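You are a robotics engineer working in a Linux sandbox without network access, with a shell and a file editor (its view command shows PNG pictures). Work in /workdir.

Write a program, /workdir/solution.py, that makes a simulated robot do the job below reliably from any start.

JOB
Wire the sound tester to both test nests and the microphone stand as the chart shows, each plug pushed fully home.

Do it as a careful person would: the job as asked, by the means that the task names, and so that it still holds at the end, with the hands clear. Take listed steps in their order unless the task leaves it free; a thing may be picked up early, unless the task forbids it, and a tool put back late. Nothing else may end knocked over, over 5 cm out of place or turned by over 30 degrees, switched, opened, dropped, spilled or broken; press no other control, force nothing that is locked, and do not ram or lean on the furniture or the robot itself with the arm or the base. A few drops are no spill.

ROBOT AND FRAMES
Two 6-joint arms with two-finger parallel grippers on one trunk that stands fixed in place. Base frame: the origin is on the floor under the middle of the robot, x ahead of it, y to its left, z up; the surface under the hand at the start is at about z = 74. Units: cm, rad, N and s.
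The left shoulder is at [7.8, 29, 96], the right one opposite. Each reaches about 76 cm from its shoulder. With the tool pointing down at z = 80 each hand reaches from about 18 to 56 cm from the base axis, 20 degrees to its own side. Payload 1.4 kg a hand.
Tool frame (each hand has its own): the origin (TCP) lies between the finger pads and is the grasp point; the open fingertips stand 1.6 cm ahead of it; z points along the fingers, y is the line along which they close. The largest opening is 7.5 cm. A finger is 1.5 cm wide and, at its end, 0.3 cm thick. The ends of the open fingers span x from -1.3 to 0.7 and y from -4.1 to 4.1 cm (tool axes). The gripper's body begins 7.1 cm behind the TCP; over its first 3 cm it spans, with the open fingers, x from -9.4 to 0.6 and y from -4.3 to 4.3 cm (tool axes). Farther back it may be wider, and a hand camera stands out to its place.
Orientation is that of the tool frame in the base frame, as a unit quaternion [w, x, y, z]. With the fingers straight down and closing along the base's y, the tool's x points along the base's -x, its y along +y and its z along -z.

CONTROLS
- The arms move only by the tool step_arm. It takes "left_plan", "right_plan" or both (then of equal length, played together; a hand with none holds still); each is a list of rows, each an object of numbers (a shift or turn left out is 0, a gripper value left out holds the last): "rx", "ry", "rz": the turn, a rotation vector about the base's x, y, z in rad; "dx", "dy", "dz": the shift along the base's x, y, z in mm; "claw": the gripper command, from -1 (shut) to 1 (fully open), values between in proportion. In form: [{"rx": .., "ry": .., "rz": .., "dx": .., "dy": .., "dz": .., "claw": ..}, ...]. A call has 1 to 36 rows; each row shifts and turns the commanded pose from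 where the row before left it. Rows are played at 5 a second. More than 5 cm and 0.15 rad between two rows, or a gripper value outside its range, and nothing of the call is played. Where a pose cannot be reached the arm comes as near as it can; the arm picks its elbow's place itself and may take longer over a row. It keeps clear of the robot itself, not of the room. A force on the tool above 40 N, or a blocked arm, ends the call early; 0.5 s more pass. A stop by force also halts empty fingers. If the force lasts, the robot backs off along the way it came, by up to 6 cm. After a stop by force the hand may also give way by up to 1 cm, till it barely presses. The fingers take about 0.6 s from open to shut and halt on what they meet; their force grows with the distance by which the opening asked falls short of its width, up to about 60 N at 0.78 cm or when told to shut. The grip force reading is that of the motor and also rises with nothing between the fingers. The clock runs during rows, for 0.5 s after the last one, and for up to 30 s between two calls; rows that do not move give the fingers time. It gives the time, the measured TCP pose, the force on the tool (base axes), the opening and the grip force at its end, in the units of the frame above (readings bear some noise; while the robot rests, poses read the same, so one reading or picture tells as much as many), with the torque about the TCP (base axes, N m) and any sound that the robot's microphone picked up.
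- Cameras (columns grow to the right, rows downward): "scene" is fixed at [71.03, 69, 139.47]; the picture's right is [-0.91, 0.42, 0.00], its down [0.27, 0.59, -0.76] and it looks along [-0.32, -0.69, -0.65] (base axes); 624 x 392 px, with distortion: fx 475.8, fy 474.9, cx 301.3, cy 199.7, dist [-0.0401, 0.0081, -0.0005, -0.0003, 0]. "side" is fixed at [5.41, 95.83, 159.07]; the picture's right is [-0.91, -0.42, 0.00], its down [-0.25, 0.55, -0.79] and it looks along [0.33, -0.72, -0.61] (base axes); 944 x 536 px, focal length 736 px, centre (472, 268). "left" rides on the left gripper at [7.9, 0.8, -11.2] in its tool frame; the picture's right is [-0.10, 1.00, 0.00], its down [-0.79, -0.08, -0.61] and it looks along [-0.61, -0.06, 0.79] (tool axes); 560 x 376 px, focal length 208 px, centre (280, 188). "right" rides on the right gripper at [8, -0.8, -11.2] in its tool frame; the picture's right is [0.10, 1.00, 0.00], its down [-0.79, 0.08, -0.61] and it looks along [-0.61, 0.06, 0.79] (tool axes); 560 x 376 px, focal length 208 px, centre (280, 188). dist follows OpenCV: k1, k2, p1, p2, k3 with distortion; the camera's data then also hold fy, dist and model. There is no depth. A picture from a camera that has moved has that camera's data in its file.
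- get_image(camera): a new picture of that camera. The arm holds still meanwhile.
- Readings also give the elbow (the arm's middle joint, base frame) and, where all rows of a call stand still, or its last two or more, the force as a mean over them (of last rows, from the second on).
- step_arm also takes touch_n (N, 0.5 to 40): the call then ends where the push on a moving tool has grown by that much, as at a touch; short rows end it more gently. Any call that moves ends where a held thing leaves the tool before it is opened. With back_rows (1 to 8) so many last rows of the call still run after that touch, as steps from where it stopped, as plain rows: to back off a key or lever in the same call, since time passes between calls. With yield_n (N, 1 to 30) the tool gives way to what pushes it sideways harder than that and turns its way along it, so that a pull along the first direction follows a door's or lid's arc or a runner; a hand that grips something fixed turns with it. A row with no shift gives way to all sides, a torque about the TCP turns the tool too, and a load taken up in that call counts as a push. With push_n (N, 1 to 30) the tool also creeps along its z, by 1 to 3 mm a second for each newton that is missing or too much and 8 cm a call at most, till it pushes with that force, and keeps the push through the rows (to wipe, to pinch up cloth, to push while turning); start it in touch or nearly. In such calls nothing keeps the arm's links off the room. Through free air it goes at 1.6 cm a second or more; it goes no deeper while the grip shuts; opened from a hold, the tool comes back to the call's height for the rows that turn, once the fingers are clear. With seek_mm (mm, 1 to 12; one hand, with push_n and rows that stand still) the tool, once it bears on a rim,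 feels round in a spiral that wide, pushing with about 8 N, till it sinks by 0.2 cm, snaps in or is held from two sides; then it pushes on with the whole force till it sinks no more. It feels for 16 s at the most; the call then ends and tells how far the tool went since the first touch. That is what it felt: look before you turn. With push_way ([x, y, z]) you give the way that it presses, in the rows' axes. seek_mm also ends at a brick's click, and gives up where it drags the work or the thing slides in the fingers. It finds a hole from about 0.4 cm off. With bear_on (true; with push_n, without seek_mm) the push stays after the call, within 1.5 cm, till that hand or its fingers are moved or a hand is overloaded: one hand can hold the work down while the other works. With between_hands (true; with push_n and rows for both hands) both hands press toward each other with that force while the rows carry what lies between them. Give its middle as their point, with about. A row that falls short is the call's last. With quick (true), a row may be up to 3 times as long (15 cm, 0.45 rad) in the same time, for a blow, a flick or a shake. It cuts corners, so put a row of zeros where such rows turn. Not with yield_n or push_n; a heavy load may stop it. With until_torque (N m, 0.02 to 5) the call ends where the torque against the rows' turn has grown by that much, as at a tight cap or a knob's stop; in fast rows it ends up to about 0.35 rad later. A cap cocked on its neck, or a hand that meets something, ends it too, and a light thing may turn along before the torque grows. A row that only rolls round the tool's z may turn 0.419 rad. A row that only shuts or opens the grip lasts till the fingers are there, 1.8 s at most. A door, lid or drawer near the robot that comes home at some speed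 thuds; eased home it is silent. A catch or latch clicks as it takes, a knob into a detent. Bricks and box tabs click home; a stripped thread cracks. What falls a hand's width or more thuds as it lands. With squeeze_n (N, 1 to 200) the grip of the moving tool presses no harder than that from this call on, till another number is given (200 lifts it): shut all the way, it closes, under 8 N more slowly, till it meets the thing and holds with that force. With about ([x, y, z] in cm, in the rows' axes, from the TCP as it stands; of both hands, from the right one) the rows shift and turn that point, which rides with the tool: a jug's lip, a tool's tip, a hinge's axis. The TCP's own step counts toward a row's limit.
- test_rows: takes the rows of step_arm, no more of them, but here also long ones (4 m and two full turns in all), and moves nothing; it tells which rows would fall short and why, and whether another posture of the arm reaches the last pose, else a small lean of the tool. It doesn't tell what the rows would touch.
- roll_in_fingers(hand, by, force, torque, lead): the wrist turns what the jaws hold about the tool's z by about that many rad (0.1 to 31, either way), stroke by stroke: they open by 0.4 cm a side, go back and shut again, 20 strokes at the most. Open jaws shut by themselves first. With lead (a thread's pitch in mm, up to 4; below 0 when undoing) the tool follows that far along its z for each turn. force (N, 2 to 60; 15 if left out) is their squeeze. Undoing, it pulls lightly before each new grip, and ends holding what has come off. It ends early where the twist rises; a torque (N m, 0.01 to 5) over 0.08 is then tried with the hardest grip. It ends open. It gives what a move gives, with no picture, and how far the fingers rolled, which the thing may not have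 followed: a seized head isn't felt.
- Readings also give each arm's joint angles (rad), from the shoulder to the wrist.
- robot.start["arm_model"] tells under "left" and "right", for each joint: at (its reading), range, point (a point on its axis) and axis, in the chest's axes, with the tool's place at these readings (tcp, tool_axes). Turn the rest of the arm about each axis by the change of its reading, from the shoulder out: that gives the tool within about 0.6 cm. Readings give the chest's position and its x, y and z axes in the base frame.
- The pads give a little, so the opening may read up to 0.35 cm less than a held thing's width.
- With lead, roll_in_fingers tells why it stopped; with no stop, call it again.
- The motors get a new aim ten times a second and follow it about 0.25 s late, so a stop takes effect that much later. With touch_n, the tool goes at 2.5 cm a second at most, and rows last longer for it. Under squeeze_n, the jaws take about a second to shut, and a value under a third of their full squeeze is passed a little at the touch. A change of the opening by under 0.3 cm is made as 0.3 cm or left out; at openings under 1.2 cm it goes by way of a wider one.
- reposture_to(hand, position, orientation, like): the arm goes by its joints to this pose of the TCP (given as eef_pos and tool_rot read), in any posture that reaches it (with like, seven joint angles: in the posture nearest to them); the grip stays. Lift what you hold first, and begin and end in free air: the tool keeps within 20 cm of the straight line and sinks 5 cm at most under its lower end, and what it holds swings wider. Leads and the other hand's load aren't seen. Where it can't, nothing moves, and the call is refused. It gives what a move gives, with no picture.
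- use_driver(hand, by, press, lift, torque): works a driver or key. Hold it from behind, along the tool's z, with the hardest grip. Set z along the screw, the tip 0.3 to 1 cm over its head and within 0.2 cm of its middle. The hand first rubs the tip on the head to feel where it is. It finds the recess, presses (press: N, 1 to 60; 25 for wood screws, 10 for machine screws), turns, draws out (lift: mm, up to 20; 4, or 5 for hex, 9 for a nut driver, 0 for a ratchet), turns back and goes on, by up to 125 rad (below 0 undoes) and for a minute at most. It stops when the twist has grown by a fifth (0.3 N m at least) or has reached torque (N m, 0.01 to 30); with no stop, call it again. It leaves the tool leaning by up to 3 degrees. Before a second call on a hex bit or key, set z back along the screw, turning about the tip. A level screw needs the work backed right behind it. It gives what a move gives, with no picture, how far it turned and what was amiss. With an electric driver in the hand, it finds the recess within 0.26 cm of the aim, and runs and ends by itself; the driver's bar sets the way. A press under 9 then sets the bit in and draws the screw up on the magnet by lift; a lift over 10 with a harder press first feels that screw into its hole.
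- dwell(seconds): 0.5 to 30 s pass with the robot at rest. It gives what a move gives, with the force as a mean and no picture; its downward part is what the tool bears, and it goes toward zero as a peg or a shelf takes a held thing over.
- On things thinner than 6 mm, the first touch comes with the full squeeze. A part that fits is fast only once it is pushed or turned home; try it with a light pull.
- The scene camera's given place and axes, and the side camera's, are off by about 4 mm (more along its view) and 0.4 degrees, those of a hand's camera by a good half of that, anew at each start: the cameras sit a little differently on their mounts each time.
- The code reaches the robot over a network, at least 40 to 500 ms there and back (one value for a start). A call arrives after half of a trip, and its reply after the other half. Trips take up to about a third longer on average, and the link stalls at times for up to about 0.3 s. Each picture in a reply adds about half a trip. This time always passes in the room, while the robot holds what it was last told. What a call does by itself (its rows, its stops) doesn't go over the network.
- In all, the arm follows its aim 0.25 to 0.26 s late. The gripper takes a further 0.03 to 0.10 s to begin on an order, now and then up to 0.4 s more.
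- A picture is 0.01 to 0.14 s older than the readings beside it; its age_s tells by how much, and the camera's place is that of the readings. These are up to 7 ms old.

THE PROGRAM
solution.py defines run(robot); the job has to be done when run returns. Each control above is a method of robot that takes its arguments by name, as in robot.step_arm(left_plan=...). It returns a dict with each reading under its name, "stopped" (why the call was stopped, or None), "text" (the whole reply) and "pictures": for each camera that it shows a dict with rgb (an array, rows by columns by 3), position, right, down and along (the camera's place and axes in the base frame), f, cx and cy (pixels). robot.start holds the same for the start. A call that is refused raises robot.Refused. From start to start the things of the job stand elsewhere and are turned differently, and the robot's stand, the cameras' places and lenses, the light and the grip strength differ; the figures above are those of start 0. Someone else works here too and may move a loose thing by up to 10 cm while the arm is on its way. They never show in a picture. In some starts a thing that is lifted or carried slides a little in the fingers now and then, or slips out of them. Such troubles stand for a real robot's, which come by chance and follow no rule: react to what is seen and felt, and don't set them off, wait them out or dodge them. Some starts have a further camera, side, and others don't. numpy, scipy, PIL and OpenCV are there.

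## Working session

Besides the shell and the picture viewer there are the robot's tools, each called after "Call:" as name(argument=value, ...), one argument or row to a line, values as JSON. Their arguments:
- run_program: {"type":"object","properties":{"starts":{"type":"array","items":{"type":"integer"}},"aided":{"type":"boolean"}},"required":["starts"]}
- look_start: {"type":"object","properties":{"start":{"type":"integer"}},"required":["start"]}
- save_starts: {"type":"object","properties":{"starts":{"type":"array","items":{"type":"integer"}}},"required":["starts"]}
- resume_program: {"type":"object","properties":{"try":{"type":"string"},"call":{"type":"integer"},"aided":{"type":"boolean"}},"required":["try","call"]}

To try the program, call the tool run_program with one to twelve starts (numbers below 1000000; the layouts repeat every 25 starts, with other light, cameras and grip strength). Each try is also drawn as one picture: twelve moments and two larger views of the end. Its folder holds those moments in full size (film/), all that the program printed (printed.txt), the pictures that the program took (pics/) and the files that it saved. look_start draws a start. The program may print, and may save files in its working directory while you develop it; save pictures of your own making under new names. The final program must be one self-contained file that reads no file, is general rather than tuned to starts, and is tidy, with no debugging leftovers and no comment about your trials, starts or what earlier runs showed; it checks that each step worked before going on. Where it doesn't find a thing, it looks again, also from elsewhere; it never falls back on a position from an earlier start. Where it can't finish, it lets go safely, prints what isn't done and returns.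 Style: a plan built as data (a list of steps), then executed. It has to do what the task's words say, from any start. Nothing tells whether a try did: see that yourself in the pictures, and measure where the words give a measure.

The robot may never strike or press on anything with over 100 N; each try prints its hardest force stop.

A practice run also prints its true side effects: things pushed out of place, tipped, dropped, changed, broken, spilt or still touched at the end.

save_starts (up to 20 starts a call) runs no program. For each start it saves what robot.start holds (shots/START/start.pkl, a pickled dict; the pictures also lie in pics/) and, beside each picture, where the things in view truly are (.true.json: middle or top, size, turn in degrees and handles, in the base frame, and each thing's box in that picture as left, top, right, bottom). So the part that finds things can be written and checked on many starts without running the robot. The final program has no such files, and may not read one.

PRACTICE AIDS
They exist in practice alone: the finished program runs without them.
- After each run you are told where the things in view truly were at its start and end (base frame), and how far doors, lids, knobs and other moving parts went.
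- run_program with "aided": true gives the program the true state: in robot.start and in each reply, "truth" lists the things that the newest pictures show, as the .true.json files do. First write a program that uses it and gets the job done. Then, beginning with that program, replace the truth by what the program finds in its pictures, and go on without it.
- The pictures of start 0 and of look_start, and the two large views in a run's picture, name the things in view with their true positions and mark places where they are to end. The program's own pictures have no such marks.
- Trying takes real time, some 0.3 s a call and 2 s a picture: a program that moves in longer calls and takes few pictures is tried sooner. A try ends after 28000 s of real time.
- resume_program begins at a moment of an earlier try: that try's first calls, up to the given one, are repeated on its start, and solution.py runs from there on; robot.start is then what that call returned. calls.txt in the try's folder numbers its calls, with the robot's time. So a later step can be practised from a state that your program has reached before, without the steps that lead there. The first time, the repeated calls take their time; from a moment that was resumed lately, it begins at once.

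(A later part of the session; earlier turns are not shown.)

```bash
cd /workdir && cat src/58_insertion.py
```

```text
# ---------------------------------------------------------------- plugging in

SLANT = np.radians(30)  # of a plug in the fingers: when it is upright, the hand and its camera then clear the bench
LEAST_SLANT = np.radians(25.5)
FINGER_BACK = np.array([-1.9, 0, 0.07])  # a point on the fingers' sloping back edge
OFF_FINGER_BACK = np.array([-0.749, 0, 0.663])
EDGE_PITCH = {"red": 0.38, "white": 0.3, "yellow": 0.05}  # of the hand, at which a slanted pin still clears the bench


class Socket:
    """An arm's work at a socket.

    Offsets are those of the held pin's tip from the socket: ahead in the arm's plane, aside, and up."""

    SHIFTS = np.arange(-1.0, 1.2, 0.025)
    AIMS = np.arange(-1.2, 1.21, 0.025)

    def __init__(self, rig, arm, name):
        self.rig, self.arm, self.colour, self.place = rig, arm, SOCKETS[name][2], socket_place(name)
        self.bearing, self.edge = arm.bearing(self.place), self.place + [FRONT, 0, 0]
        self.axes = np.array([heading(self.bearing), heading(self.bearing + np.pi / 2), UP])
        self.home = -PIN_LENGTH[self.colour] * UP
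        self.picked = arm.held or self.slanted(0.9 * UP, SLANT)
        self.expect(self.picked)

    @property
    def snapped(self):
        return "snap" in self.rig.heard

    def slanted(self, middle, slant):
        way = np.array([np.cos(slant), 0, np.sin(slant)])
        return Plug(self.colour, middle + way * BODY_LENGTH / 2, way)

    def expect(self, held):
        """Take this as the plug's pose in the tool's frame."""
        self.held = self.expected = held
        self.shift, self.corners = 0.0, [np.zeros(1)]  #D
        self.R = tool_axes(self.bearing, np.pi / 2 - max(-held.dip, LEAST_SLANT))

    def pose(self, offset, R=None):
        R = self.R if R is None else R
        return self.place + np.asarray(offset) @ self.axes - R @ self.held.tip, R

    def offset(self, pose=None):
        p, R = pose or self.arm.pose
        return self.axes @ (p + R @ self.held.tip - self.place)

    def over_edge(self, height):
        """The pose with the backs of the fingers so high over the front edge of the socket's box."""
        for_reach = np.interp(np.linalg.norm(self.arm.from_shoulder(self.place)), (49, 56), (0.05, 0.26))
        R = tool_axes(0, max(EDGE_PITCH[self.colour], for_reach))
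        return self.edge - R @ (FINGER_BACK + height * UP), R

    def in_reach(self):
        return self.arm.reaches(self.pose((0, 0, 1))) and self.arm.reaches(self.over_edge(3))

    def in_front(self, ahead, aside):
        return self.place + [ahead, aside, 5], tool_axes(self.bearing / 2, 0.35)

    def true_pose(self, force=0.0):
        """A new view, and the tool's pose as it shows it, else as the joints do."""
        view = self.rig.look(self.arm, loaded=force > 0)
        self.arm.check_hold()
        return view, self.arm.pose_in(view) if view.quality > 0.58 else (self.arm.pose[0] + UP * 0.025 * force, self.arm.pose[1])

    def look(self, force=0.0):
        """The offset, after allowing for how far the plug has slid along in the fingers."""
        view, pose = self.true_pose(force)
        if not force:
            evidence = rear_corners(view, self.arm.mount, self.expected, self.SHIFTS)
            self.shift, self.corners = self.SHIFTS[evidence.argmax()], [10 * evidence]  #D
            if evidence.max() > 0.6:
                self.held = replace(self.expected, nose=self.expected.at(self.SHIFTS[evidence.argmax()]))
        log('      F%2d q%.2f' % (force, view.quality), 'seen', self.offset(pose), check_held(self, view))  #D
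        return self.offset(pose)

    def tilted(self, edge, gap):
        """The picked plug's pose once the box's edge has lifted it, up to this place and gap under the fingers."""
        (x, _, depth), before = self.picked.middle, -self.picked.dip
        slant = 0.34 + 0.168 * depth - 0.087 * edge[2] + 0.12 * max(before, 0) - 0.3 * max(gap - 0.2, 0)
        depth = 0.65 + 0.68 * depth + 0.3 * before - 0.8 * PLUG_RADIUS[self.colour]
        return self.slanted(np.array([x, 0, depth]), max(slant, -self.held.dip))

    def tilt_on_edge(self, aside):
        """Tilt the plug in a light hold: the box's edge lifts its rear till the fingers land on the edge too.

        The hand comes from so far aside, which draws a loop of the cable from under the fingers."""
        self.rig.move(self.arm, self.in_front(-14, aside), *[self.in_front(-9, aside / 5)] * bool(aside),
                      self.over_edge(3.4), speed=2.5)
        self.true_pose()
        in_hand(self.rig, self.arm, self.held, 'before', self.edge, aside)  #D
        self.rig.move(self.arm, self.over_edge(2.5), speed=1, within=0.12)
        self.rig.grip(self.arm, 0, squeeze=3)
        for heights, forces in ((np.linspace(2.2, -0.2, 13), np.linspace(0, 4, 13)), ([-0.2] * 3, [5, 6.5, 8])):
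            self.rig.press(self.arm, [self.over_edge(height) for height in heights], forces, FINGER_BACK,
                           tool_axes(0, EDGE_PITCH[self.colour])[:, 2])
            p, R = self.true_pose(forces[-1])[1]
            edge = (self.edge - p) @ R
            gap = (edge - FINGER_BACK) @ OFF_FINGER_BACK
            held = self.tilted(edge, gap)
            in_hand(self.rig, self.arm, held, 'pressed', self.edge, gap)  #D
            landed = gap < 0.2 and (edge[2] < 0.3 or -held.dip > LEAST_SLANT)
            if landed:
                break
        self.rig.grip(self.arm, 0)
        self.expect(held)
        self.arm.held = held
        self.rig.move(self.arm, self.over_edge(3.5), speed=1, free=False)
        return landed

    def approach(self, sides):
        """Give the plug its slant, and bring it upright over the socket."""
        if -self.held.dip > LEAST_SLANT + 0.02:
            self.rig.move(self.arm, self.in_front(-14, 0), speed=2.5)
        elif not any(map(self.tilt_on_edge, sides)):
            raise Setback("the plug won't tilt in the fingers")
        self.rig.move(self.arm, self.pose((-6, 0, 4)), speed=2.5)
        self.look()
        in_hand(self.rig, self.arm, self.expected, 'after')  #D
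        self.rig.move(self.arm, self.pose((0, 0, 1.6)), speed=1.5)
        self.look()
        if (self.held.nose - FINGER[0]) @ self.held.way < 0.05:
            raise Setback("the plug is held too near its nose")

    def sweep(self, start, end):
        """Draw the pin over the box's top beside the socket, to clear away a cable that lies there."""
        self.rig.move(self.arm, self.pose((start, 0.8, 1.6)), self.pose((start, 0.8, 0.3)), speed=1)
        aheads = np.r_[start, np.linspace(start, end, 16)]
        self.rig.press(self.arm, [self.pose((ahead, 0.8, 0)) for ahead in aheads], 0.5 + 0 * aheads, self.held.tip)
        self.rig.move(self.arm, self.pose((end, 0.8, 3)), self.pose((0, 0, 3)), self.pose((0, 0, 1.6)), speed=1)
        self.look()

    def line_up(self, ahead):
        """Bring the tip just over the socket. Sideways it is moved by the wrist, as the first joint has play."""
        aside = self.offset()[1]
        self.rig.move(self.arm, self.pose((ahead, aside if abs(aside) < 0.4 else 0, 0.9)), speed=1)
        for _ in range(4):
            aside = self.look()[1]
            if abs(aside) < 0.06:
                break
            _, R, J = self.arm.truly(self.arm.q)
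            twists = np.c_[np.r_[-aside * self.axes[1], 0, 0, 0], np.r_[np.cross(R @ self.held.tip, UP), UP]]
            for_shift, for_turn = np.linalg.solve(J, twists)[0]
            self.R = turn(UP * np.clip(-for_shift / for_turn, -0.04, 0.04)) @ self.R
            self.rig.move(self.arm, self.pose((ahead, 0, self.offset()[2] - 0.1)))
        self.rig.move(self.arm, self.pose((ahead, self.offset()[1], 0.25)), speed=0.5)

    def push(self, offset, forces, rock=0.0):
        """Press at this offset with these forces in turn, then rock the plug about its tip by so many rad."""
        lean = 0.35 * np.clip((forces[-1] - 12) / 16, 0, 1)
        tilts = [np.array([min(rock, 0.03) * np.sin(3 * angle), rock * np.sin(angle), 0]) @ self.axes
                 for angle in np.arange(1, 12 * (rock > 0)) * np.pi / 6]
        poses = [self.pose(offset, turn(tilt) @ self.R) for tilt in [0 * UP] * len(forces) + tilts + [0 * UP]]
        try:
            self.rig.press(self.arm, poses, np.pad(forces, (0, len(tilts) + 1), "edge"), self.held.tip,
                           unit(lean * self.axes[0] - UP))
        except Stopped as stop:
            print(stop)

    def find_hole(self):
        """Set the tip down at the likeliest places in turn till it sinks in; gives the offset there."""
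        belief = np.exp(-0.5 * (self.AIMS / 0.18) ** 2) + 0.1 * np.exp(-0.5 * (self.AIMS / 0.45) ** 2)
        for _ in range(14):
            ahead = self.AIMS[ndimage.gaussian_filter1d(belief, 4).argmax()]
            self.line_up(ahead)
            offset = self.offset() * [0, 1, 0] + [ahead, 0, -0.2]
            log('     peck %.2f from' % ahead, self.offset())  #D
            self.push(offset, [0, 2, 4, 6])
            seen = self.look(6)
            if 0.1 < -seen[2] < 0.35:
                self.push(offset + [0, 0, -0.2], [8, 10], 0.025)
                seen = self.look(10)
            if -seen[2] >= 0.35:
                return np.r_[seen[0], self.offset()[1], seen[2]]
            belief = belief * (1 - 0.9 * np.exp(-((self.AIMS - seen[0]) / 0.16) ** 4 - (seen[1] / 0.16) ** 2))
            self.push(self.offset() * [1, 1, 0], [3, 0])
            self.rig.move(self.arm, self.pose(self.offset() * [1, 1, 0] + [0, 0, 1.3]), speed=0.7, free=False)
        raise Setback("the pin doesn't find the hole")

    def bear(self, offset, force, rock):
        """Push the plug down the hole at this offset, or pull it up; gives how far it went."""
        ahead, _, height = self.offset()
        self.push([(ahead + offset[0]) / 2, offset[1], height - 0.15 * np.sign(force)], [0.9 * force, force], rock)
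        log('      push %d' % force, self.offset(), (self.axes @ SPY.last[self.arm.name + '_force']).round())  #D
        return abs(height - self.offset()[2])

    def ease(self, offset, force):
        self.push(np.r_[offset[:2], self.offset()[2] + 0.015 * force], [0.6 * force, 0.3 * force, 0])

    def push_home(self, offset):
        """Push harder and harder till the plug snaps in, then rock it onto its seat."""
        force = 9
        for _ in range(20):
            sunk = self.bear(offset, force, np.interp(force, (12, 15, 21), (0, 0.035, 0.09)))
            if self.snapped or force > 29:
                break
            force += 3 * (sunk < 0.3)
        log('     snapped', self.snapped, force)  #D
        if self.snapped:
            force = np.clip(force, 18, 21)
            for share in (0.85, 1):
                self.bear(offset, share * force, 0.045)
        self.ease(offset, force)

    def draw_out(self):
        """Pull harder and harder till the plug comes up with the hand; False if it stays."""
        start = self.offset()
        for force in range(6, 34, 3):
            self.bear(start, -force, np.interp(force, (15, 21), (0, 0.06)))
            if self.offset()[2] > start[2] + 0.04 * force + 0.7:
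                self.rig.move(self.arm, self.pose((0, 0, 3)), speed=1, free=False)
                return self.arm.holds()
        self.ease(start, -force)
        return False

    def take_standing(self):
        """Take hold of the plug that stands in the socket."""
        self.expect(self.slanted(0.9 * UP, SLANT))
        for offset in ([-5, 0, 2], [-2.5, 0, 0.5]):
            self.rig.move(self.arm, self.pose(self.home + offset), speed=2, within=0.2)
            self.rig.look(self.arm)
        self.rig.move(self.arm, self.pose(self.home + [0, 0, 0.1]), speed=0.7, within=0.2)
        self.rig.take_hold(self.arm, self.held)

    def leave(self):
        self.rig.let_go(self.arm)
        self.rig.move(self.arm, self.pose(self.offset() + [-5, 0, 2]), speed=1.5, free=False)

    def plug_in(self, failures):
        """Push the plug into the socket, after so many failures; False if it sticks without having snapped in."""
        if failures:
            self.sweep(*((2.2, -4.5) if failures % 2 else (-2.4, 3.2)))
        self.rig.heard.discard("snap")
        self.push_home(self.find_hole())
        if not self.snapped:
            if self.draw_out():
                raise Setback("the plug doesn't snap in")
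            self.leave()
            self.take_standing()
            self.push_home(self.offset())
        return self.snapped

    def unplug(self):
        heard = set(self.rig.heard)
        self.take_standing()
        if not self.draw_out():
            self.leave()
            self.take_standing()
            self.push_home(self.offset())
            self.leave()
            raise Setback("the plug doesn't come out")
        self.rig.heard = heard

    def retreat(self):
        self.leave()
        self.rig.move(self.arm, self.pose((-14, 0, 8), tool_axes(self.bearing, 0.5)))
```

```bash
cd /workdir && cat src/60_job.py
```

```text
# ---------------------------------------------------------------- the job

LOOKOUTS = [(-19, 14, 21), (-19, -20, 21), (-14, -3, 17), (-24, -3, 18), (-16, 28, 19), (-16, -35, 19)]


class Job(Rig):
    def __init__(self, robot):
        super().__init__(robot)
        self.leads = [Lead(sockets) for sockets in CHART]
        self.views = []  # of the bench as it is now
        self.busy = None  # the arm that is down among the leads
        self.refuge = None  # where the plug that it holds can be laid down
        self.fixed_cameras = [name for name in robot.start["pictures"] if name not in HANDS]

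    # ------------------------------------------------------------ getting about

    def travel(self, arm, p, R, opening=OPEN):
        """Take a hand to a pose over the top of everything, after clearing the other out of its way."""
        other = self.arms[arm.side > 0]
        if arm.side * (min(p[1], arm.pose[0][1], key=lambda y: arm.side * y) - other.pose[0][1]) < 30:
            self.park(other)
        now, axes = arm.pose
        floor = ground_height(now) + 14
        self.move(arm, *[(now + UP * (floor - now[2]), axes)] * int(now[2] < floor - 2),
                  *[(p + UP * (14 - p[2]), R)] * int(p[2] < 12), (p, R), opening=opening)

    def park(self, arm):
        p = arm.from_base(np.array([24.0, arm.side * 38, BENCH + 24]))
        now, axes = arm.pose
        if np.linalg.norm(now - p) > 3:
            self.move(arm, (now + UP * max(14 - now[2], 0), axes), (p, tool_axes(arm.errors[9] + arm.side * 0.3, 0)))

    def arms_near(self, point):
        return sorted(self.arms, key=lambda arm: abs(wrap(arm.bearing(point) - arm.errors[9])))

    def look_from(self, place, pitches=(-0.1, 0.1, 0.3), arm=None):
        p = np.array(place, float)
        arm = arm or self.arms_near(p)[0]
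        poses = [(p, tool_axes(0, pitch)) for pitch in pitches]
        self.travel(arm, *next((pose for pose in poses if arm.reaches(pose)), poses[-1]))
        return self.look(arm)

    # ------------------------------------------------------------ finding things

    def locate_station(self):
        pictures = self.robot.start["pictures"]
        for arm in self.arms:
            arm.fit_mount(pictures[arm.name])
        for reach in (None, 24, 36):
            if reach:
                for arm in self.arms:
                    self.move(arm, (np.array([reach, arm.side * (60 - reach), BENCH + 24]), tool_axes(0, 0.2)))
                pictures = {name: self.picture(name) for name in pictures}
            views = [View(pictures[name]) for name in self.fixed_cameras]
            views += [arm.own_view(pictures[arm.name]) for arm in self.arms]
            base = next((base for base in map(find_station, views) if base is not None), None)
            if base is not None:
                self.views = []
                for arm in self.arms:
                    arm.errors[6:] = base
                    self.views.append(arm.own_view(pictures[arm.name]))
                    arm.locate(self.views[-1])
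                self.follow_leads([plug for view in self.views for plug in find_plugs(view)])
                return True
        return False

    def calibrate(self, arm):
        """Learn the arm's errors from a view of the station with the hand held as for plugging."""
        y = (arm.from_base(np.array([45.0, arm.side * 18, 0]))[1] - 3 + arm.side * 14) / 2
        self.travel(arm, np.array([-9, y, 16.0]), tool_axes(0, 1.0), opening=7.5)
        arm.fit_mount(self.picture(arm.name))
        return self.look(arm).quality > 0.58 or self.look_from((-14, y, 17), (0.5,), arm).quality > 0.58

    def follow_leads(self, plugs, colours=()):
        """Update the leads of each colour that is seen in full, and of these colours anyway; gives the former."""
        whole = set()
        for colour in PLUG_RADIUS:
            leads = [lead for lead in self.leads if lead.colour == colour]
            shares = share_out(leads, distinct(plug for plug in plugs if plug.colour == colour)[:6])
            if all(plug and plug.score > SURE for share in shares for plug in share):
                whole.add(colour)
            if colour in whole or colour in colours:
                for lead, share in zip(leads, shares):
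                    lead.loose = [new or old and replace(old, score=0.0) for old, new in zip(lead.loose, share)]
        return whole

    def survey(self, *wanted):
        """Look over the bench, from more and more places, till the loose ends of the wanted leads are found."""
        colours, plugs, self.views = {lead.colour for lead in wanted}, [], []
        for place in sorted(LOOKOUTS[:2], key=lambda place: abs(place[1] - wanted[0].place[1])) + LOOKOUTS[2:]:
            self.views.append(self.look_from(place))
            plugs += find_plugs(self.views[-1])
            if colours <= self.follow_leads(plugs):
                break
        else:
            self.follow_leads(plugs, colours)
        log('  survey', len(self.views), [round(v.quality, 2) for v in self.views], check_leads(self))  #D

    def inspect(self, lead, end):
        """Look at a lying plug from both sides, as a stiff cable may hold its rear up."""
        plug = lead.loose[end]
        above = np.r_[plug.middle[:2], 12.0]
        arm = self.arms_near(above)[0]
        places = [np.minimum(above + [2, 0, 0] + aside * plug.aside, [-13, 99, 99]) for aside in (-10, 10)]
        places.sort(key=lambda place: np.linalg.norm(place - arm.pose[0]))
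        views = [self.look_from(place, arm=arm) for place in places]
        sightings = [sighting(view, plug) for view in views]
        if all(sightings):
            lead.loose[end] = in_depth(views, sightings)
        self.views += views
        log('   inspect', [round(v.quality, 2) for v in views], [bool(s) for s in sightings], check_plug(lead.loose[end]))  #D

    def emptied(self, lead):
        """Those of the lead's seated sockets that look empty from two sides."""
        empty = list(lead.seated)
        for aside in (0, 5):
            if empty:
                view = self.look_from((-12, lead.place[1] - aside * np.sign(lead.place[1]), 13), (0.65,))
                log('  final', lead.sockets, '#%d %.2f' % (SPY.pic, view.quality), [round(hole_contrast(view, s), 2) for s in empty])  #D
                empty = [socket for socket in empty if view.quality > 0.58 and hole_contrast(view, socket) > 0.42]
        return empty

    def check_sockets(self):
        """If a plug was heard to pop out unbidden, find it and count it as loose again; True if all are still in."""
        lost = [(lead, socket) for lead in self.leads if "pop" in self.heard for socket in self.emptied(lead)]
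        for lead, socket in lost:
            lead.seated.remove(socket)
            lead.stuck.discard(socket)
            lead.loose.append(None)
        return not lost

    # ------------------------------------------------------------ handling plugs

    @property
    def seated(self):
        return [socket for lead in self.leads for socket in lead.seated]

    def begin_handling(self, arm, p, R):
        self.park(self.arms[arm.side > 0])
        self.travel(arm, p, R)
        self.busy = arm

    def touch_down(self, arm, p, R, opening):
        """Feel for the bench with the fingertips, then rise to the pose if that is higher."""
        low = p - max(p[2] + (FINGER[:2] @ R[2]).min() - 0.1, 0) * UP
        self.move(arm, (p + 1.3 * UP, R), speed=2, within=0.15, opening=opening)
        self.press(arm, [(low + height * UP, R) for height in (0.9, 0.6, 0.3, 0.0, -0.25)], [0, 0, 0, 1, 3])
        log('    contact', arm.pose[0] - low, SPY.last[arm.name + '_force'], 'rise %.2f open %.2f' % (p[2] - low[2], arm.opening))  #D
        if np.linalg.norm(arm.pose[0] - p) > 0.9:
            raise Setback("the fingers can't get down to the plug")
        if p[2] > arm.pose[0][2] + 0.35:
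            self.move(arm, (p - 0.1 * UP, R), speed=0.3, free=False)
        else:
            self.press(arm, [arm.pose], [1])

    def pick(self, arm, grip, lead, end):
        """Take an end of a lead from where it lies, and lift it."""
        p, R = grip.pose(lead.loose[end])
        self.begin_handling(arm, p + 5 * UP, R)
        plug = sighting(self.look(arm), lead.loose[end])
        if not plug or not grip.fits(arm, plug, self.seated, 0.01):
            raise Setback("the plug isn't where it was")
        lead.loose[end] = plug
        log('    above', check_plug(plug), 'crowd %.2f' % crowding(self.views, plug))  #D
        room = 1.1 if crowding(self.views, plug) < 0.08 else 0.4
        self.touch_down(arm, *grip.pose(plug), 2 * PLUG_RADIUS[plug.colour] + room)
        self.take_hold(arm, in_fingers(plug, *arm.pose))
        p, R = arm.pose
        self.move(arm, (p + 7 * UP, R), speed=1.5)
        arm.check_hold()

    def put_down(self, arm, spot):
        """Lay the held plug on a spot, and rise."""
        x, y, _ = -spot.way * np.sign(arm.held.way[0])
        R = tool_axes(np.arctan2(y, x), 0)
        p = spot.middle - R @ arm.held.middle
        p[2] = max(FINGER[0, 2], arm.held.tip[2] + 0.3, arm.held.at(-4)[2] + 0.3) + 0.2
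        self.move(arm, (p + 5 * UP, R), (p + UP, R), speed=2)
        self.press(arm, [(p + height * UP, R) for height in (0.5, 0.0)], [0, 0])
        self.let_go(arm)
        self.move(arm, (p + 7 * UP, R), speed=2, free=False)

    def arms_for(self, socket):
        """The arms that can work at a socket, the nearer first."""
        near, far = self.arms_near(socket_place(socket))
        work = Socket(self, far, socket)
        return [near, far] if abs(wrap(work.bearing - far.errors[9])) < 0.68 and work.in_reach() else [near]

    def spot_for(self, lead, plug, arm, pin_ahead, next_arm):
        """Where an arm can lay down a plug so that the next can take it from straight above; None if nowhere."""
        return next((spot for spot in free_spots(self.views, lead, plug)[:2000]
                     if Grip(0, pin_ahead).fits(arm, spot, self.seated)
                     and Grip(0).fits(next_arm, spot, self.seated, 0.25)), None)

    def ways_to_fetch(self, lead, socket):
        """The ways to take up a loose end of the lead for the socket, the best first."""
        arms, side = self.arms_for(socket), np.sign(socket_place(socket)[1] - lead.place[1])

        def cost(way):
            earlier = [old for old in lead.tried if np.linalg.norm(old.place - way.place) < 1.5]
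            return (6 * max(crowding(self.views, lead.loose[way.end]), 0.1) - 0.03 * side * way.place[1]
                    + abs(way.grip.pitch + 0.05) + 0.4 * (way.arm is not arms[0]) + 2 * (not way.onward)
                    + way.grip.pin_ahead + sum(1 + 4 * ((old.arm, old.grip) == (way.arm, way.grip)) for old in earlier))

        return sorted((Fetch(end, arm, grip, plug.middle, arm in arms and not grip.pin_ahead and grip.pitch < 0.4)
                       for (end, plug), arm, grip in itertools.product(enumerate(lead.loose), self.arms, GRIPS)
                       if plug and plug.score > 0 and grip.fits(arm, plug, self.seated, 0.1)), key=cost)

    def advance(self, lead):
        """Get one more end of the lead home, or at least to a better place; False if none can be taken up."""
        self.survey(lead)
        y = np.mean([plug.middle[1] for plug in lead.loose if plug] or lead.place[1])
        socket = min(set(lead.sockets) - set(lead.seated), key=lambda name: abs(socket_place(name)[1] - y))
        log('== %s t=%.0f' % (socket, SPY.time), 'crowd', np.array([crowding(self.views, p) for p in lead.loose if p]))  #D
        for way in self.ways_to_fetch(lead, socket)[:8]:
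            spot = self.spot_for(lead, lead.loose[way.end], way.arm, way.grip.pin_ahead, self.arms_for(socket)[0])
            if way.onward or spot:
                break
        else:
            return False
        lead.tried.append(way)
        self.inspect(lead, way.end)
        log('   roll' if way.onward else '   relocate', way.arm.name, '%.1f' % way.grip.pitch, way.grip.pin_ahead, check_plug(lead.loose[way.end]), *(['->', spot.nose, spot.way] if spot and not way.onward else []))  #D
        self.refuge = spot or lead.loose[way.end]
        self.pick(way.arm, way.grip, lead, way.end)
        lead.loose[way.end] = self.refuge
        if way.onward and way.arm.held.middle[2] < 1.5:
            work = Socket(self, way.arm, socket)
            work.approach(lead.sides(socket, y))
            lead.failures[socket] += 1
            if not work.plug_in(lead.failures[socket] - 1):
                lead.stuck.add(socket)
            lead.failures[socket] = 0
            lead.seated.append(socket)
            del lead.loose[way.end]
            way.arm.held = None
            work.retreat()
        else:
            self.put_down(way.arm, self.refuge)
        return True

    def lay_out_anew(self, lead):
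        """Unplug a lead whose other end is out of sight or reach, hoist it clear, and lay it on the open bench."""
        socket = lead.seated[0]
        arm = self.arms_for(socket)[0]
        y = np.clip(arm.from_base(np.array([30.0, arm.side * 18, 0]))[1], -20, 14)
        radius = PLUG_RADIUS[lead.colour]
        self.refuge = Plug(lead.colour, np.array([-24, y + arm.side * 12, radius]), heading(np.pi - arm.side * 0.8), 1.0)
        log('== unplug', socket)  #D
        self.begin_handling(arm, socket_place(socket) + [-14, 0, 9], tool_axes(0, 0.5))
        Socket(self, arm, socket).unplug()
        lead.seated, lead.stuck, lead.loose = [], set(), [self.refuge, None]
        hanging = tool_axes(0, 0.9)
        self.move(arm, (socket_place(socket) + [-6, 0, 36], hanging), (np.array([-22, y - arm.side * 8, 40]), hanging), speed=2)
        self.put_down(arm, self.refuge)

    def recover(self):
        """Lay down what a hand still holds, rise, and bring each command back in step with its arm."""
        def rise():
            p, R = arm.pose
            self.move(arm, (p + UP * max(ground_height(p, 4.0) + 8 - p[2], 0), R), speed=1, free=False)

        def lay_down():
            if arm.holds():
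                rise()
                self.move(arm, (np.r_[min(arm.pose[0][0], -12), arm.pose[0][1], 11], arm.pose[1]), speed=2)
                self.put_down(arm, self.refuge)

        for arm in self.arms:
            for action in [lay_down, partial(self.let_go, arm), rise] * (arm is self.busy) + [partial(self.settle, arm)]:
                try:
                    action()
                except (Setback, self.robot.Refused) as trouble:
                    print(f"{arm.name} arm: {trouble}")

    def attempt(self, action, lead):
        """Do something to a lead, and recover from a setback in it; False if there was no way to begin."""
        self.busy = None
        try:
            return action(lead)
        except Setback as trouble:
            print(f"{lead.colour} lead: {trouble}")
            log('   SETBACK', trouble)  #D
            self.recover()
            return True

    def persist(self, lead, tries):
        for _ in range(tries):
            if not lead.loose or not self.attempt(self.advance, lead):
                break

    def join(self, lead, anew):
        """Bring both ends of a lead home; with anew, lay it out afresh if its second end can't be brought there."""
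        self.persist(lead, 3 if lead.seated else 7)
        if anew and lead.loose and lead.seated:
            self.attempt(self.lay_out_anew, lead)
            self.persist(lead, 7)
        return not lead.loose and not lead.stuck

    def find_leads(self):
        self.survey(*self.leads)
        return True

    def clear(self, arm):
        self.park(arm)
        return arm.held is None


# ---------------------------------------------------------------- the plan

@dataclass
class Step:
    what: str
    action: partial  # tells whether it has worked
    vital: bool = False


def make_plan(job):
    def wiring(anew):
        return [*[Step("join {} to {}".format(*lead.sockets), partial(job.join, lead, anew)) for lead in job.leads],
                Step("have all plugs stay in their sockets", partial(job.check_sockets))]

    return [
        Step("find the tester", partial(job.locate_station), vital=True),
        *[Step(f"calibrate the {arm.name} arm", partial(job.calibrate, arm)) for arm in job.arms],
        Step("find the leads", partial(job.find_leads)),
        *wiring(anew=False),
        *wiring(anew=True),  # the later rounds only make up for what is missing
        *wiring(anew=True),
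        *wiring(anew=False),
        *[Step(f"take the {arm.name} hand clear", partial(job.clear, arm)) for arm in job.arms],
    ]


def run(robot):
    robot = spy(robot)  #D
    job, done = Job(robot), {}
    for step in make_plan(job):
        try:
            done[step.what] = step.action()
        except (Setback, robot.Refused) as trouble:
            print(f"{step.what}: {trouble}")
            log('   SETBACK', step.what, trouble)  #D
            done[step.what] = False
            job.recover()
        if step.vital and not done[step.what]:
            break
    missing = [what for what, worked in done.items() if not worked]
    print("Not done: " + "; ".join(missing) if missing else "All leads are plugged in.")
    finish(job)  #D
```

```bash
cd /workdir && cat src/37_leads.py src/40_arm.py src/55_grips.py
```

```text
# ---------------------------------------------------------------- leads

CHART = [("tester MIC", "stand MIC"), ("tester POWER 2", "nest 2 POWER"), ("tester POWER 1", "nest 1 POWER"),
         ("tester AUDIO 2", "nest 2 AUDIO"), ("tester AUDIO 1", "nest 1 AUDIO")]
SURE = 0.62  # score of a plug that is surely one


class Lead:
    """The lead that is to join two sockets."""

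    def __init__(self, sockets):
        self.sockets, self.colour = sockets, SOCKETS[sockets[0]][2]
        self.place = np.mean([socket_place(name) for name in sockets], 0)
        self.loose = [None, None]  # its unplugged ends, as last seen
        self.seated = []
        self.stuck = set()  # the sockets in which an end stands without having snapped in
        self.tried = []  # the ways in which its ends have been taken up
        self.failures = dict.fromkeys(sockets, 0)  # at getting an end into each socket

    def strain(self, plug):
        """How far this end would be from a seated one, as a share of the cable's length."""
        length = BODY_LENGTH + RELIEF_LENGTH
        return max([np.linalg.norm(socket_place(name) + UP * length - plug.at(-length)) for name in self.seated],
                   default=0) / CABLE_LENGTH

    def sides(self, socket, y):
        """From how far aside to bring an end to the socket, if the lead lies at this y: three tries."""
        gap = (socket_place(self.seated[0])[1] if self.seated else y) - socket_place(socket)[1]
        away = np.clip(23 - abs(gap), 0, 9) if self.seated else 9
        return np.copysign(1, gap) * np.array([0, 9, -away])

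    def surprise(self, plugs):
        """How unlikely it is that these are its loose ends now; None stands for an end that isn't seen."""
        def rarity(*gaps):
            return np.log1p(sum(np.sum(np.square(gap)) for gap in gaps))

        def relation(a, b):
            axes = np.array([a.way, a.aside])
            return np.r_[axes @ (b.middle - a.middle), 3 * axes @ b.way]

        doubt = moved = 0
        for old, new in zip(self.loose, plugs):
            if new is None:
                doubt += 8
            else:
                doubt += 10 * max(0.75 - new.score, 0) + 10 * (self.strain(new) > 1.1)
                moved += (rarity(new.middle - old.middle, 2 * (new.way - old.way)) if old
                          else rarity((new.middle - self.place)[1] / 15))
        if len(plugs) == 2 and all(plugs):
            if all(self.loose):
                moved = min(moved, 2.5 + 2 * rarity(relation(*plugs) - relation(*self.loose)))
            else:  # a lead is laid out with its ends side by side
                moved += rarity(np.abs(relation(*plugs)) - [0, 5, 3, 0])
        return doubt + moved


def share_out(leads, plugs):
    """The likeliest sharing of plugs among the loose ends of leads of their colour."""
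    def shares(lead):
        picks = set(itertools.permutations([*range(len(plugs)), -1, -1], len(lead.loose)))
        return [(lead.surprise([(plugs + [None])[i] for i in pick]), pick) for pick in sorted(picks)]

    def cost(choice):
        taken = [i for _, pick in choice for i in pick if i >= 0]
        return sum(surprise for surprise, _ in choice) if len(set(taken)) == len(taken) else np.inf

    return [[(plugs + [None])[i] for i in pick] for _, pick in min(itertools.product(*map(shares, leads)), key=cost)]


def distinct(plugs):
    """The best of each set of sightings of one plug."""
    kept = []
    for plug in sorted(plugs, key=lambda plug: -plug.score):
        if all(line_gap(plug.body, other.body) > 0.9 for other in kept):
            kept.append(plug)
    return kept


def clutter(views, points):
    """For points on the bench: 1 where a lead lies, 0 where it is bare, and a half where no view shows it."""
    least = np.full(np.shape(points)[:-1], 2.0)
    for view in views:
        leads = np.max([paint_map(view, colour) for colour in PLUG_RADIUS], 0)
        least = np.where(view.sees(points), np.minimum(least, sample(leads, view.project(points))), least)
    return np.where(least > 1, 0.5, least)


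def beside(plug, alongs, asides):
    """A grid of points around a lying plug."""
    along, aside = (m.reshape(-1, 1) for m in np.meshgrid(alongs, asides))
    return plug.nose + along * plug.way + aside * plug.aside


def crowding(views, plug):
    """How much lies where the fingers have to go."""
    asides = np.outer([-1, 1], PLUG_RADIUS[plug.colour] + np.array([0.5, 0.75, 1.0]))
    return clutter(views, beside(plug, np.linspace(-2.8, -0.2, 9), asides)).mean()


# ---------------------------------------------------------------- the arms

JOINTS = [0, 1, 3, 4, 5, 6]
FINGER = np.array([(0.56, 0, 1.6), (-0.5, 0, 1.6), (0.56, 0.3, 1.6), (-0.5, 0.3, 1.6), (0.56, 2.4, -5.2), (0.6, 0, -7.1),
                   (0.6, 2.5, -7.1), (-8.2, 0, -7.1), (-8.2, 2.5, -7.1), (-2.4, 0.5, -0.5), (-4.1, 1.0, -2.5)])
FINGER_LINES = np.array([((0.55, 2.39, -5.16), (0.56, 0.735, -1.23)), ((0.56, 0.735, -1.23), (0.56, 0.25, 1.49)),
                         ((-0.85, -0.02, 1.25), (-4.12, 0.165, -2.5))])
PALM = np.array(list(itertools.product(np.linspace(-9.4, 0.6, 4), (-4.3, 0, 4.3), (-7.1, -9.0, -11.0, -13.0))))
WRIST = np.array([-4.4, 0, -16.65])


def gripper_parts(opening):
    """Corners of the two fingers and of the palm, in the tool's frame."""
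    return [(FINGER + [0, opening / 2, 0]) * [1, side, 1] for side in (-1, 1)] + [PALM]


class Arm:
    """One arm's kinematics: as its motors read them, and as they truly are in the station's frame."""

    def __init__(self, name, start):
        model, chest = start["arm_model"][name], np.array(start["chest position"])
        axes = np.array(start["chest axes"])
        self.name, self.side = name, 1 if name == "left" else -1
        self.zero, self.limits = np.array(model["at"])[JOINTS], np.array(model["range"])[JOINTS]
        self.pivots = chest + np.array(model["point"])[JOINTS] @ axes
        self.axes = unit(np.array(model["axis"])[JOINTS] @ axes)
        self.tool = chest + model["tcp"] @ axes, Rotation.from_matrix((model["tool_axes"] @ axes).T).as_matrix()
        self.take_reading(start)
        camera, (p, R, _) = View(start["pictures"][name]), self.as_read(self.q)
        self.mount = self.given_mount = R.T @ (camera.p - p), R.T @ camera.R
        self.mount_quality = 0.3
        self.errors = np.zeros(10)  # of the six joints, then the base's place and heading in the station's frame
        self.doubt = np.diag([0.04] * 6 + [1.0, 1.0, 0.7, 0.01]) ** 2
        self.seen_at = self.q
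        self.command = p, R
        self.sag = np.zeros(6)  # what the joints need on top of their aim to carry the arm
        self.held = None  # the plug in the fingers, in the tool's frame

    def take_reading(self, reply):
        w, *xyz = reply[self.name + "_tool_rot"]
        self.q = self.solve(np.array(reply[self.name + "_eef_pos"]), Rotation.from_quat([*xyz, w]).as_matrix(),
                            np.array(reply[self.name + "_joint angles"])[JOINTS], self.as_read)[0]
        self.opening = reply[self.name + "_opening"]

    def holds(self):
        return self.held is not None and self.opening > 2 * PLUG_RADIUS[self.held.colour] - 0.4

    def check_hold(self):
        if not self.holds():
            raise Setback("there is no plug between the fingers")

    def as_read(self, q):
        """The tool's place, axes and Jacobian in the base frame."""
        R, shift, pivots, axes = np.eye(3), np.zeros(3), [], []
        for pivot, axis, angle in zip(self.pivots, self.axes, q - self.zero):
            pivots.append(R @ pivot + shift)
            axes.append(R @ axis)
            R = R @ turn(axis * angle)
            shift = pivots[-1] - R @ pivot
        p = R @ self.tool[0] + shift
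        return p, R @ self.tool[1], np.c_[np.cross(axes, p - pivots), axes].T

    def truly(self, q):
        """The tool's place, axes and Jacobian in the station's frame."""
        p, R, J = self.as_read(q + self.errors[:6])
        base = turn(UP * self.errors[9])
        return base @ p + self.errors[6:9], base @ R, np.r_[base @ J[:3], base @ J[3:]]

    @property
    def pose(self):
        return self.truly(self.q)[:2]

    def solve(self, p, R, q, model=None):
        """The joint angles that come nearest to a pose, and by how much they miss it."""
        scale, (low, high), best = np.repeat([1.0, 20.0], 3), self.limits.T, (q, np.inf)
        for _ in range(40):
            now_p, now_R, J = (model or self.truly)(q)
            miss, J = np.r_[p - now_p, turn_between(now_R, R)] * scale, J * scale[:, None]
            size = np.linalg.norm(miss)
            gain, best = best[1] - size, (q, size) if size < best[1] else best
            if size < 0.003 or abs(gain) < 0.001 * size:
                break
            J[:, np.where(J.T @ miss < 0, q <= low, q >= high)] = 0
            step = np.linalg.solve(J.T @ J + (0.3 + 20 * size) * np.eye(6), J.T @ miss)
            q = np.clip(q + step / max(1, np.abs(step).max() / 0.4), low, high)
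        return best

    def from_base(self, point):
        return turn(UP * self.errors[9]) @ point + self.errors[6:9]

    def from_shoulder(self, point):
        return (point - self.from_base(self.pivots[0]))[:2]

    def bearing(self, point):
        return np.arctan2(*self.from_shoulder(point)[::-1])

    def reaches(self, pose, margin=0.05):
        """Whether a pose lies within the joints' ranges, and not too far across in front of the trunk."""
        q, miss = self.solve(*pose, self.zero)
        across = -self.side * wrap(self.bearing(pose[0] + pose[1] @ WRIST) - self.errors[9])
        return miss < 0.05 and np.abs(q[:, None] - self.limits).min() > margin and across < 1.05 - margin

    def bulk(self, p, R, opening):
        """Points on the gripper, and on the wrist's motor, which stands out in the arm's plane."""
        wrist = p + R @ WRIST
        aside = heading(self.bearing(wrist) + np.pi / 2)
        axis = unit(np.cross(R[:, 2], aside))
        motor = [wrist + s * axis + 3 * turn(axis * k * np.pi / 4) @ aside for s in (4, 7, 10) for k in range(8)]
        return np.r_[p + np.concatenate(gripper_parts(opening)) @ R.T, motor]

    def fit_mount(self, picture):
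        """Find how the camera sits on the hand from the outline of the empty fingers; the best fit is kept."""
        view, shares = View(picture), np.linspace(0.15, 0.85, 10)[:, None, None]
        start, run = FINGER_LINES[:, 0] + [0, self.opening / 2, 0], FINGER_LINES[:, 1] - FINGER_LINES[:, 0]
        points, tangents = (np.concatenate([m * [1, side, 1] for side in (1, -1)]).reshape(-1, 3)
                            for m in (start + shares * run, unit(run) + 0 * shares))

        def mount(x):
            return self.given_mount[0] + x[:3], turn(x[3:]) @ self.given_mount[1]

        x = np.zeros(6)
        for reach in (12, 8, 5, 3, 2):
            view.p, view.R = mount(x)
            pixels, normals = across(view, points, tangents)
            offset, weights = find_edges(view, pixels, normals, reach)
            x, _, error = fit_edges(lambda x: view.project(points, *mount(x)), x, np.zeros(6),
                                    np.diag(np.repeat([0.25, 0.003], 3) ** -2.0), pixels + offset[:, None] * normals,
                                    normals, weights, 0.35 * reach + 0.3)
        quality = np.mean((np.abs(error) < 0.5) * weights)
        if quality > self.mount_quality:
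            self.mount, self.mount_quality = mount(x), quality

    def place_camera(self, view):
        p, R, _ = self.truly(self.q)
        view.p, view.R = p + R @ self.mount[0], R @ self.mount[1]

    def own_view(self, picture):
        """The hand's picture, placed in the station's frame, with the gripper masked out."""
        view = View(picture)
        R = view.R @ self.given_mount[1].T
        self.q = self.solve(view.p - R @ self.given_mount[0], R, self.q, self.as_read)[0]
        for part in gripper_parts(self.opening):
            hull = cv2.convexHull(view.project(part, *self.mount).astype(np.int32))
            cv2.fillConvexPoly(view.free, hull, 0)
        view.free = cv2.erode(view.free, np.ones((5, 5)))
        self.place_camera(view)
        return view

    def locate(self, view, loaded=False):
        """Place the view by the station in it, and learn the arm's errors from that unless the arm is bent by a load."""
        drift = 0.002 ** 2 + 0.012 ** 2 * np.linalg.norm(self.q - self.seen_at) + 0.015 ** 2 * loaded
        doubt = self.doubt + np.diag([drift] * 6 + [0] * 4)
        p, _, J = self.truly(self.q)
        H = np.c_[J, np.eye(6)[:, :3], np.r_[np.cross(UP, p - self.errors[6:9]), UP]]
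        before = H @ doubt @ H.T
        fits = []
        for reaches, by_colour in (((3, 2, 2), False), ((8, 5, 3, 2, 2), False), ((8, 5, 3, 2, 2), True)):
            self.place_camera(view)
            fits.append(register(view, p, before, reaches, by_colour) + (view.p, view.R))
            if len(fits) > 1 and max(fit[0] for fit in fits) > 0.7:
                break
        quality, change, after, view.p, view.R = max(fits, key=lambda fit: fit[0])
        if quality < 0.58:
            self.place_camera(view)
        elif not loaded:
            gain = doubt @ H.T @ np.linalg.inv(before)
            self.errors = self.errors + gain @ change
            self.doubt, self.seen_at = doubt - gain @ (before - after) @ gain.T, self.q
        return quality

    def pose_in(self, view):
        """The tool's pose as the view's place gives it."""
        R = view.R @ self.mount[1].T
        return view.p - R @ self.mount[0], R


# ---------------------------------------------------------------- grips


@dataclass(frozen=True)
class Grip:
    """A way to take a lying plug from above."""
    pitch: float
    pin_ahead: bool = False

    def pose(self, plug):
        """The tool's pose with the fingers on both sides of the plug, their tips level with its underside."""
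        x, y, _ = plug.way if self.pin_ahead else -plug.way
        R = tool_axes(np.arctan2(y, x), self.pitch)
        p = plug.middle - 1.1 * R[:, 2]
        p[2] = plug.middle[2] - PLUG_RADIUS[plug.colour] - (FINGER[:2] @ R[2]).min() + 0.1
        return p, R

    def fits(self, arm, plug, seated, margin=0.05):
        """Whether the arm can take a plug so, clear of its trunk, the station and the plugs in the seated sockets."""
        p, R = self.pose(plug)
        bulk = arm.bulk(p, R, OPEN)
        ground = ground_height(bulk, 0.6 + 5 * margin, seated)
        return ((self.pitch <= 0 or p[0] > -16) and (bulk[:, 2] > ground + 0.5)[ground > plug.middle[2]].all()
                and arm.reaches((p, R), margin) and arm.reaches((p + 6 * UP, R), 0.01))


GRIPS = [Grip(pitch, pin_ahead) for pin_ahead in (False, True) for pitch in (0.0, -0.3, 0.3, 0.6, 0.9)]


def in_fingers(plug, p, R):
    """A plug in the frame of the tool that has closed on it at this pose."""
    plug = plug.moved(-R.T @ p, R.T)
    way = unit(plug.way * [1, 0, 1])
    return replace(plug, nose=plug.middle * [1, 0, 1] + way * BODY_LENGTH / 2, way=way)


def free_spots(views, lead, plug):
    """Poses on the bench to which a plug can be taken, the best first: clear, and with the cable straight behind."""
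    anchor = socket_place(lead.seated[0]) if lead.seated else plug.at(-14)
    spots, costs = [], []
    for x, y, yaw in itertools.product(np.arange(-26, -13, 1.5), np.arange(-38, 31, 2.0), np.arange(-6, 7) / 4):
        spot = Plug(plug.colour, np.array([x, y, PLUG_RADIUS[plug.colour]]), -heading(yaw), plug.score)
        distance = np.linalg.norm(spot.nose - plug.nose)
        if 3 < distance < 32 and lead.strain(spot) < 0.92:
            bend = wrap(np.arctan2(*(anchor - spot.middle)[1::-1]) - yaw)
            spots.append(spot)
            costs.append(0.1 * distance + 0.05 * abs(y - lead.place[1]) + 0.2 * abs(x + 21) + 0.5 * abs(yaw)
                         + 2 * max(abs(bend) - 0.15, 0) + 0.5 * np.linalg.norm(spot.way - plug.way)
                         + 15 * max(lead.strain(spot) - 0.62, 0))
    areas = np.array([beside(spot, np.arange(-4, 2, 0.4), np.arange(-2.4, 2.5, 0.4)) for spot in spots])
    return [spots[i] for i in np.argsort(costs + 40 * clutter(views, areas).mean(1))]


@dataclass
class Fetch:
    """A way to take up an end of a lead."""
    end: int
    arm: Arm
    grip: Grip
    place: np.ndarray
    onward: bool  # to the socket; else it is laid down elsewhere, for another grip or the other arm
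```

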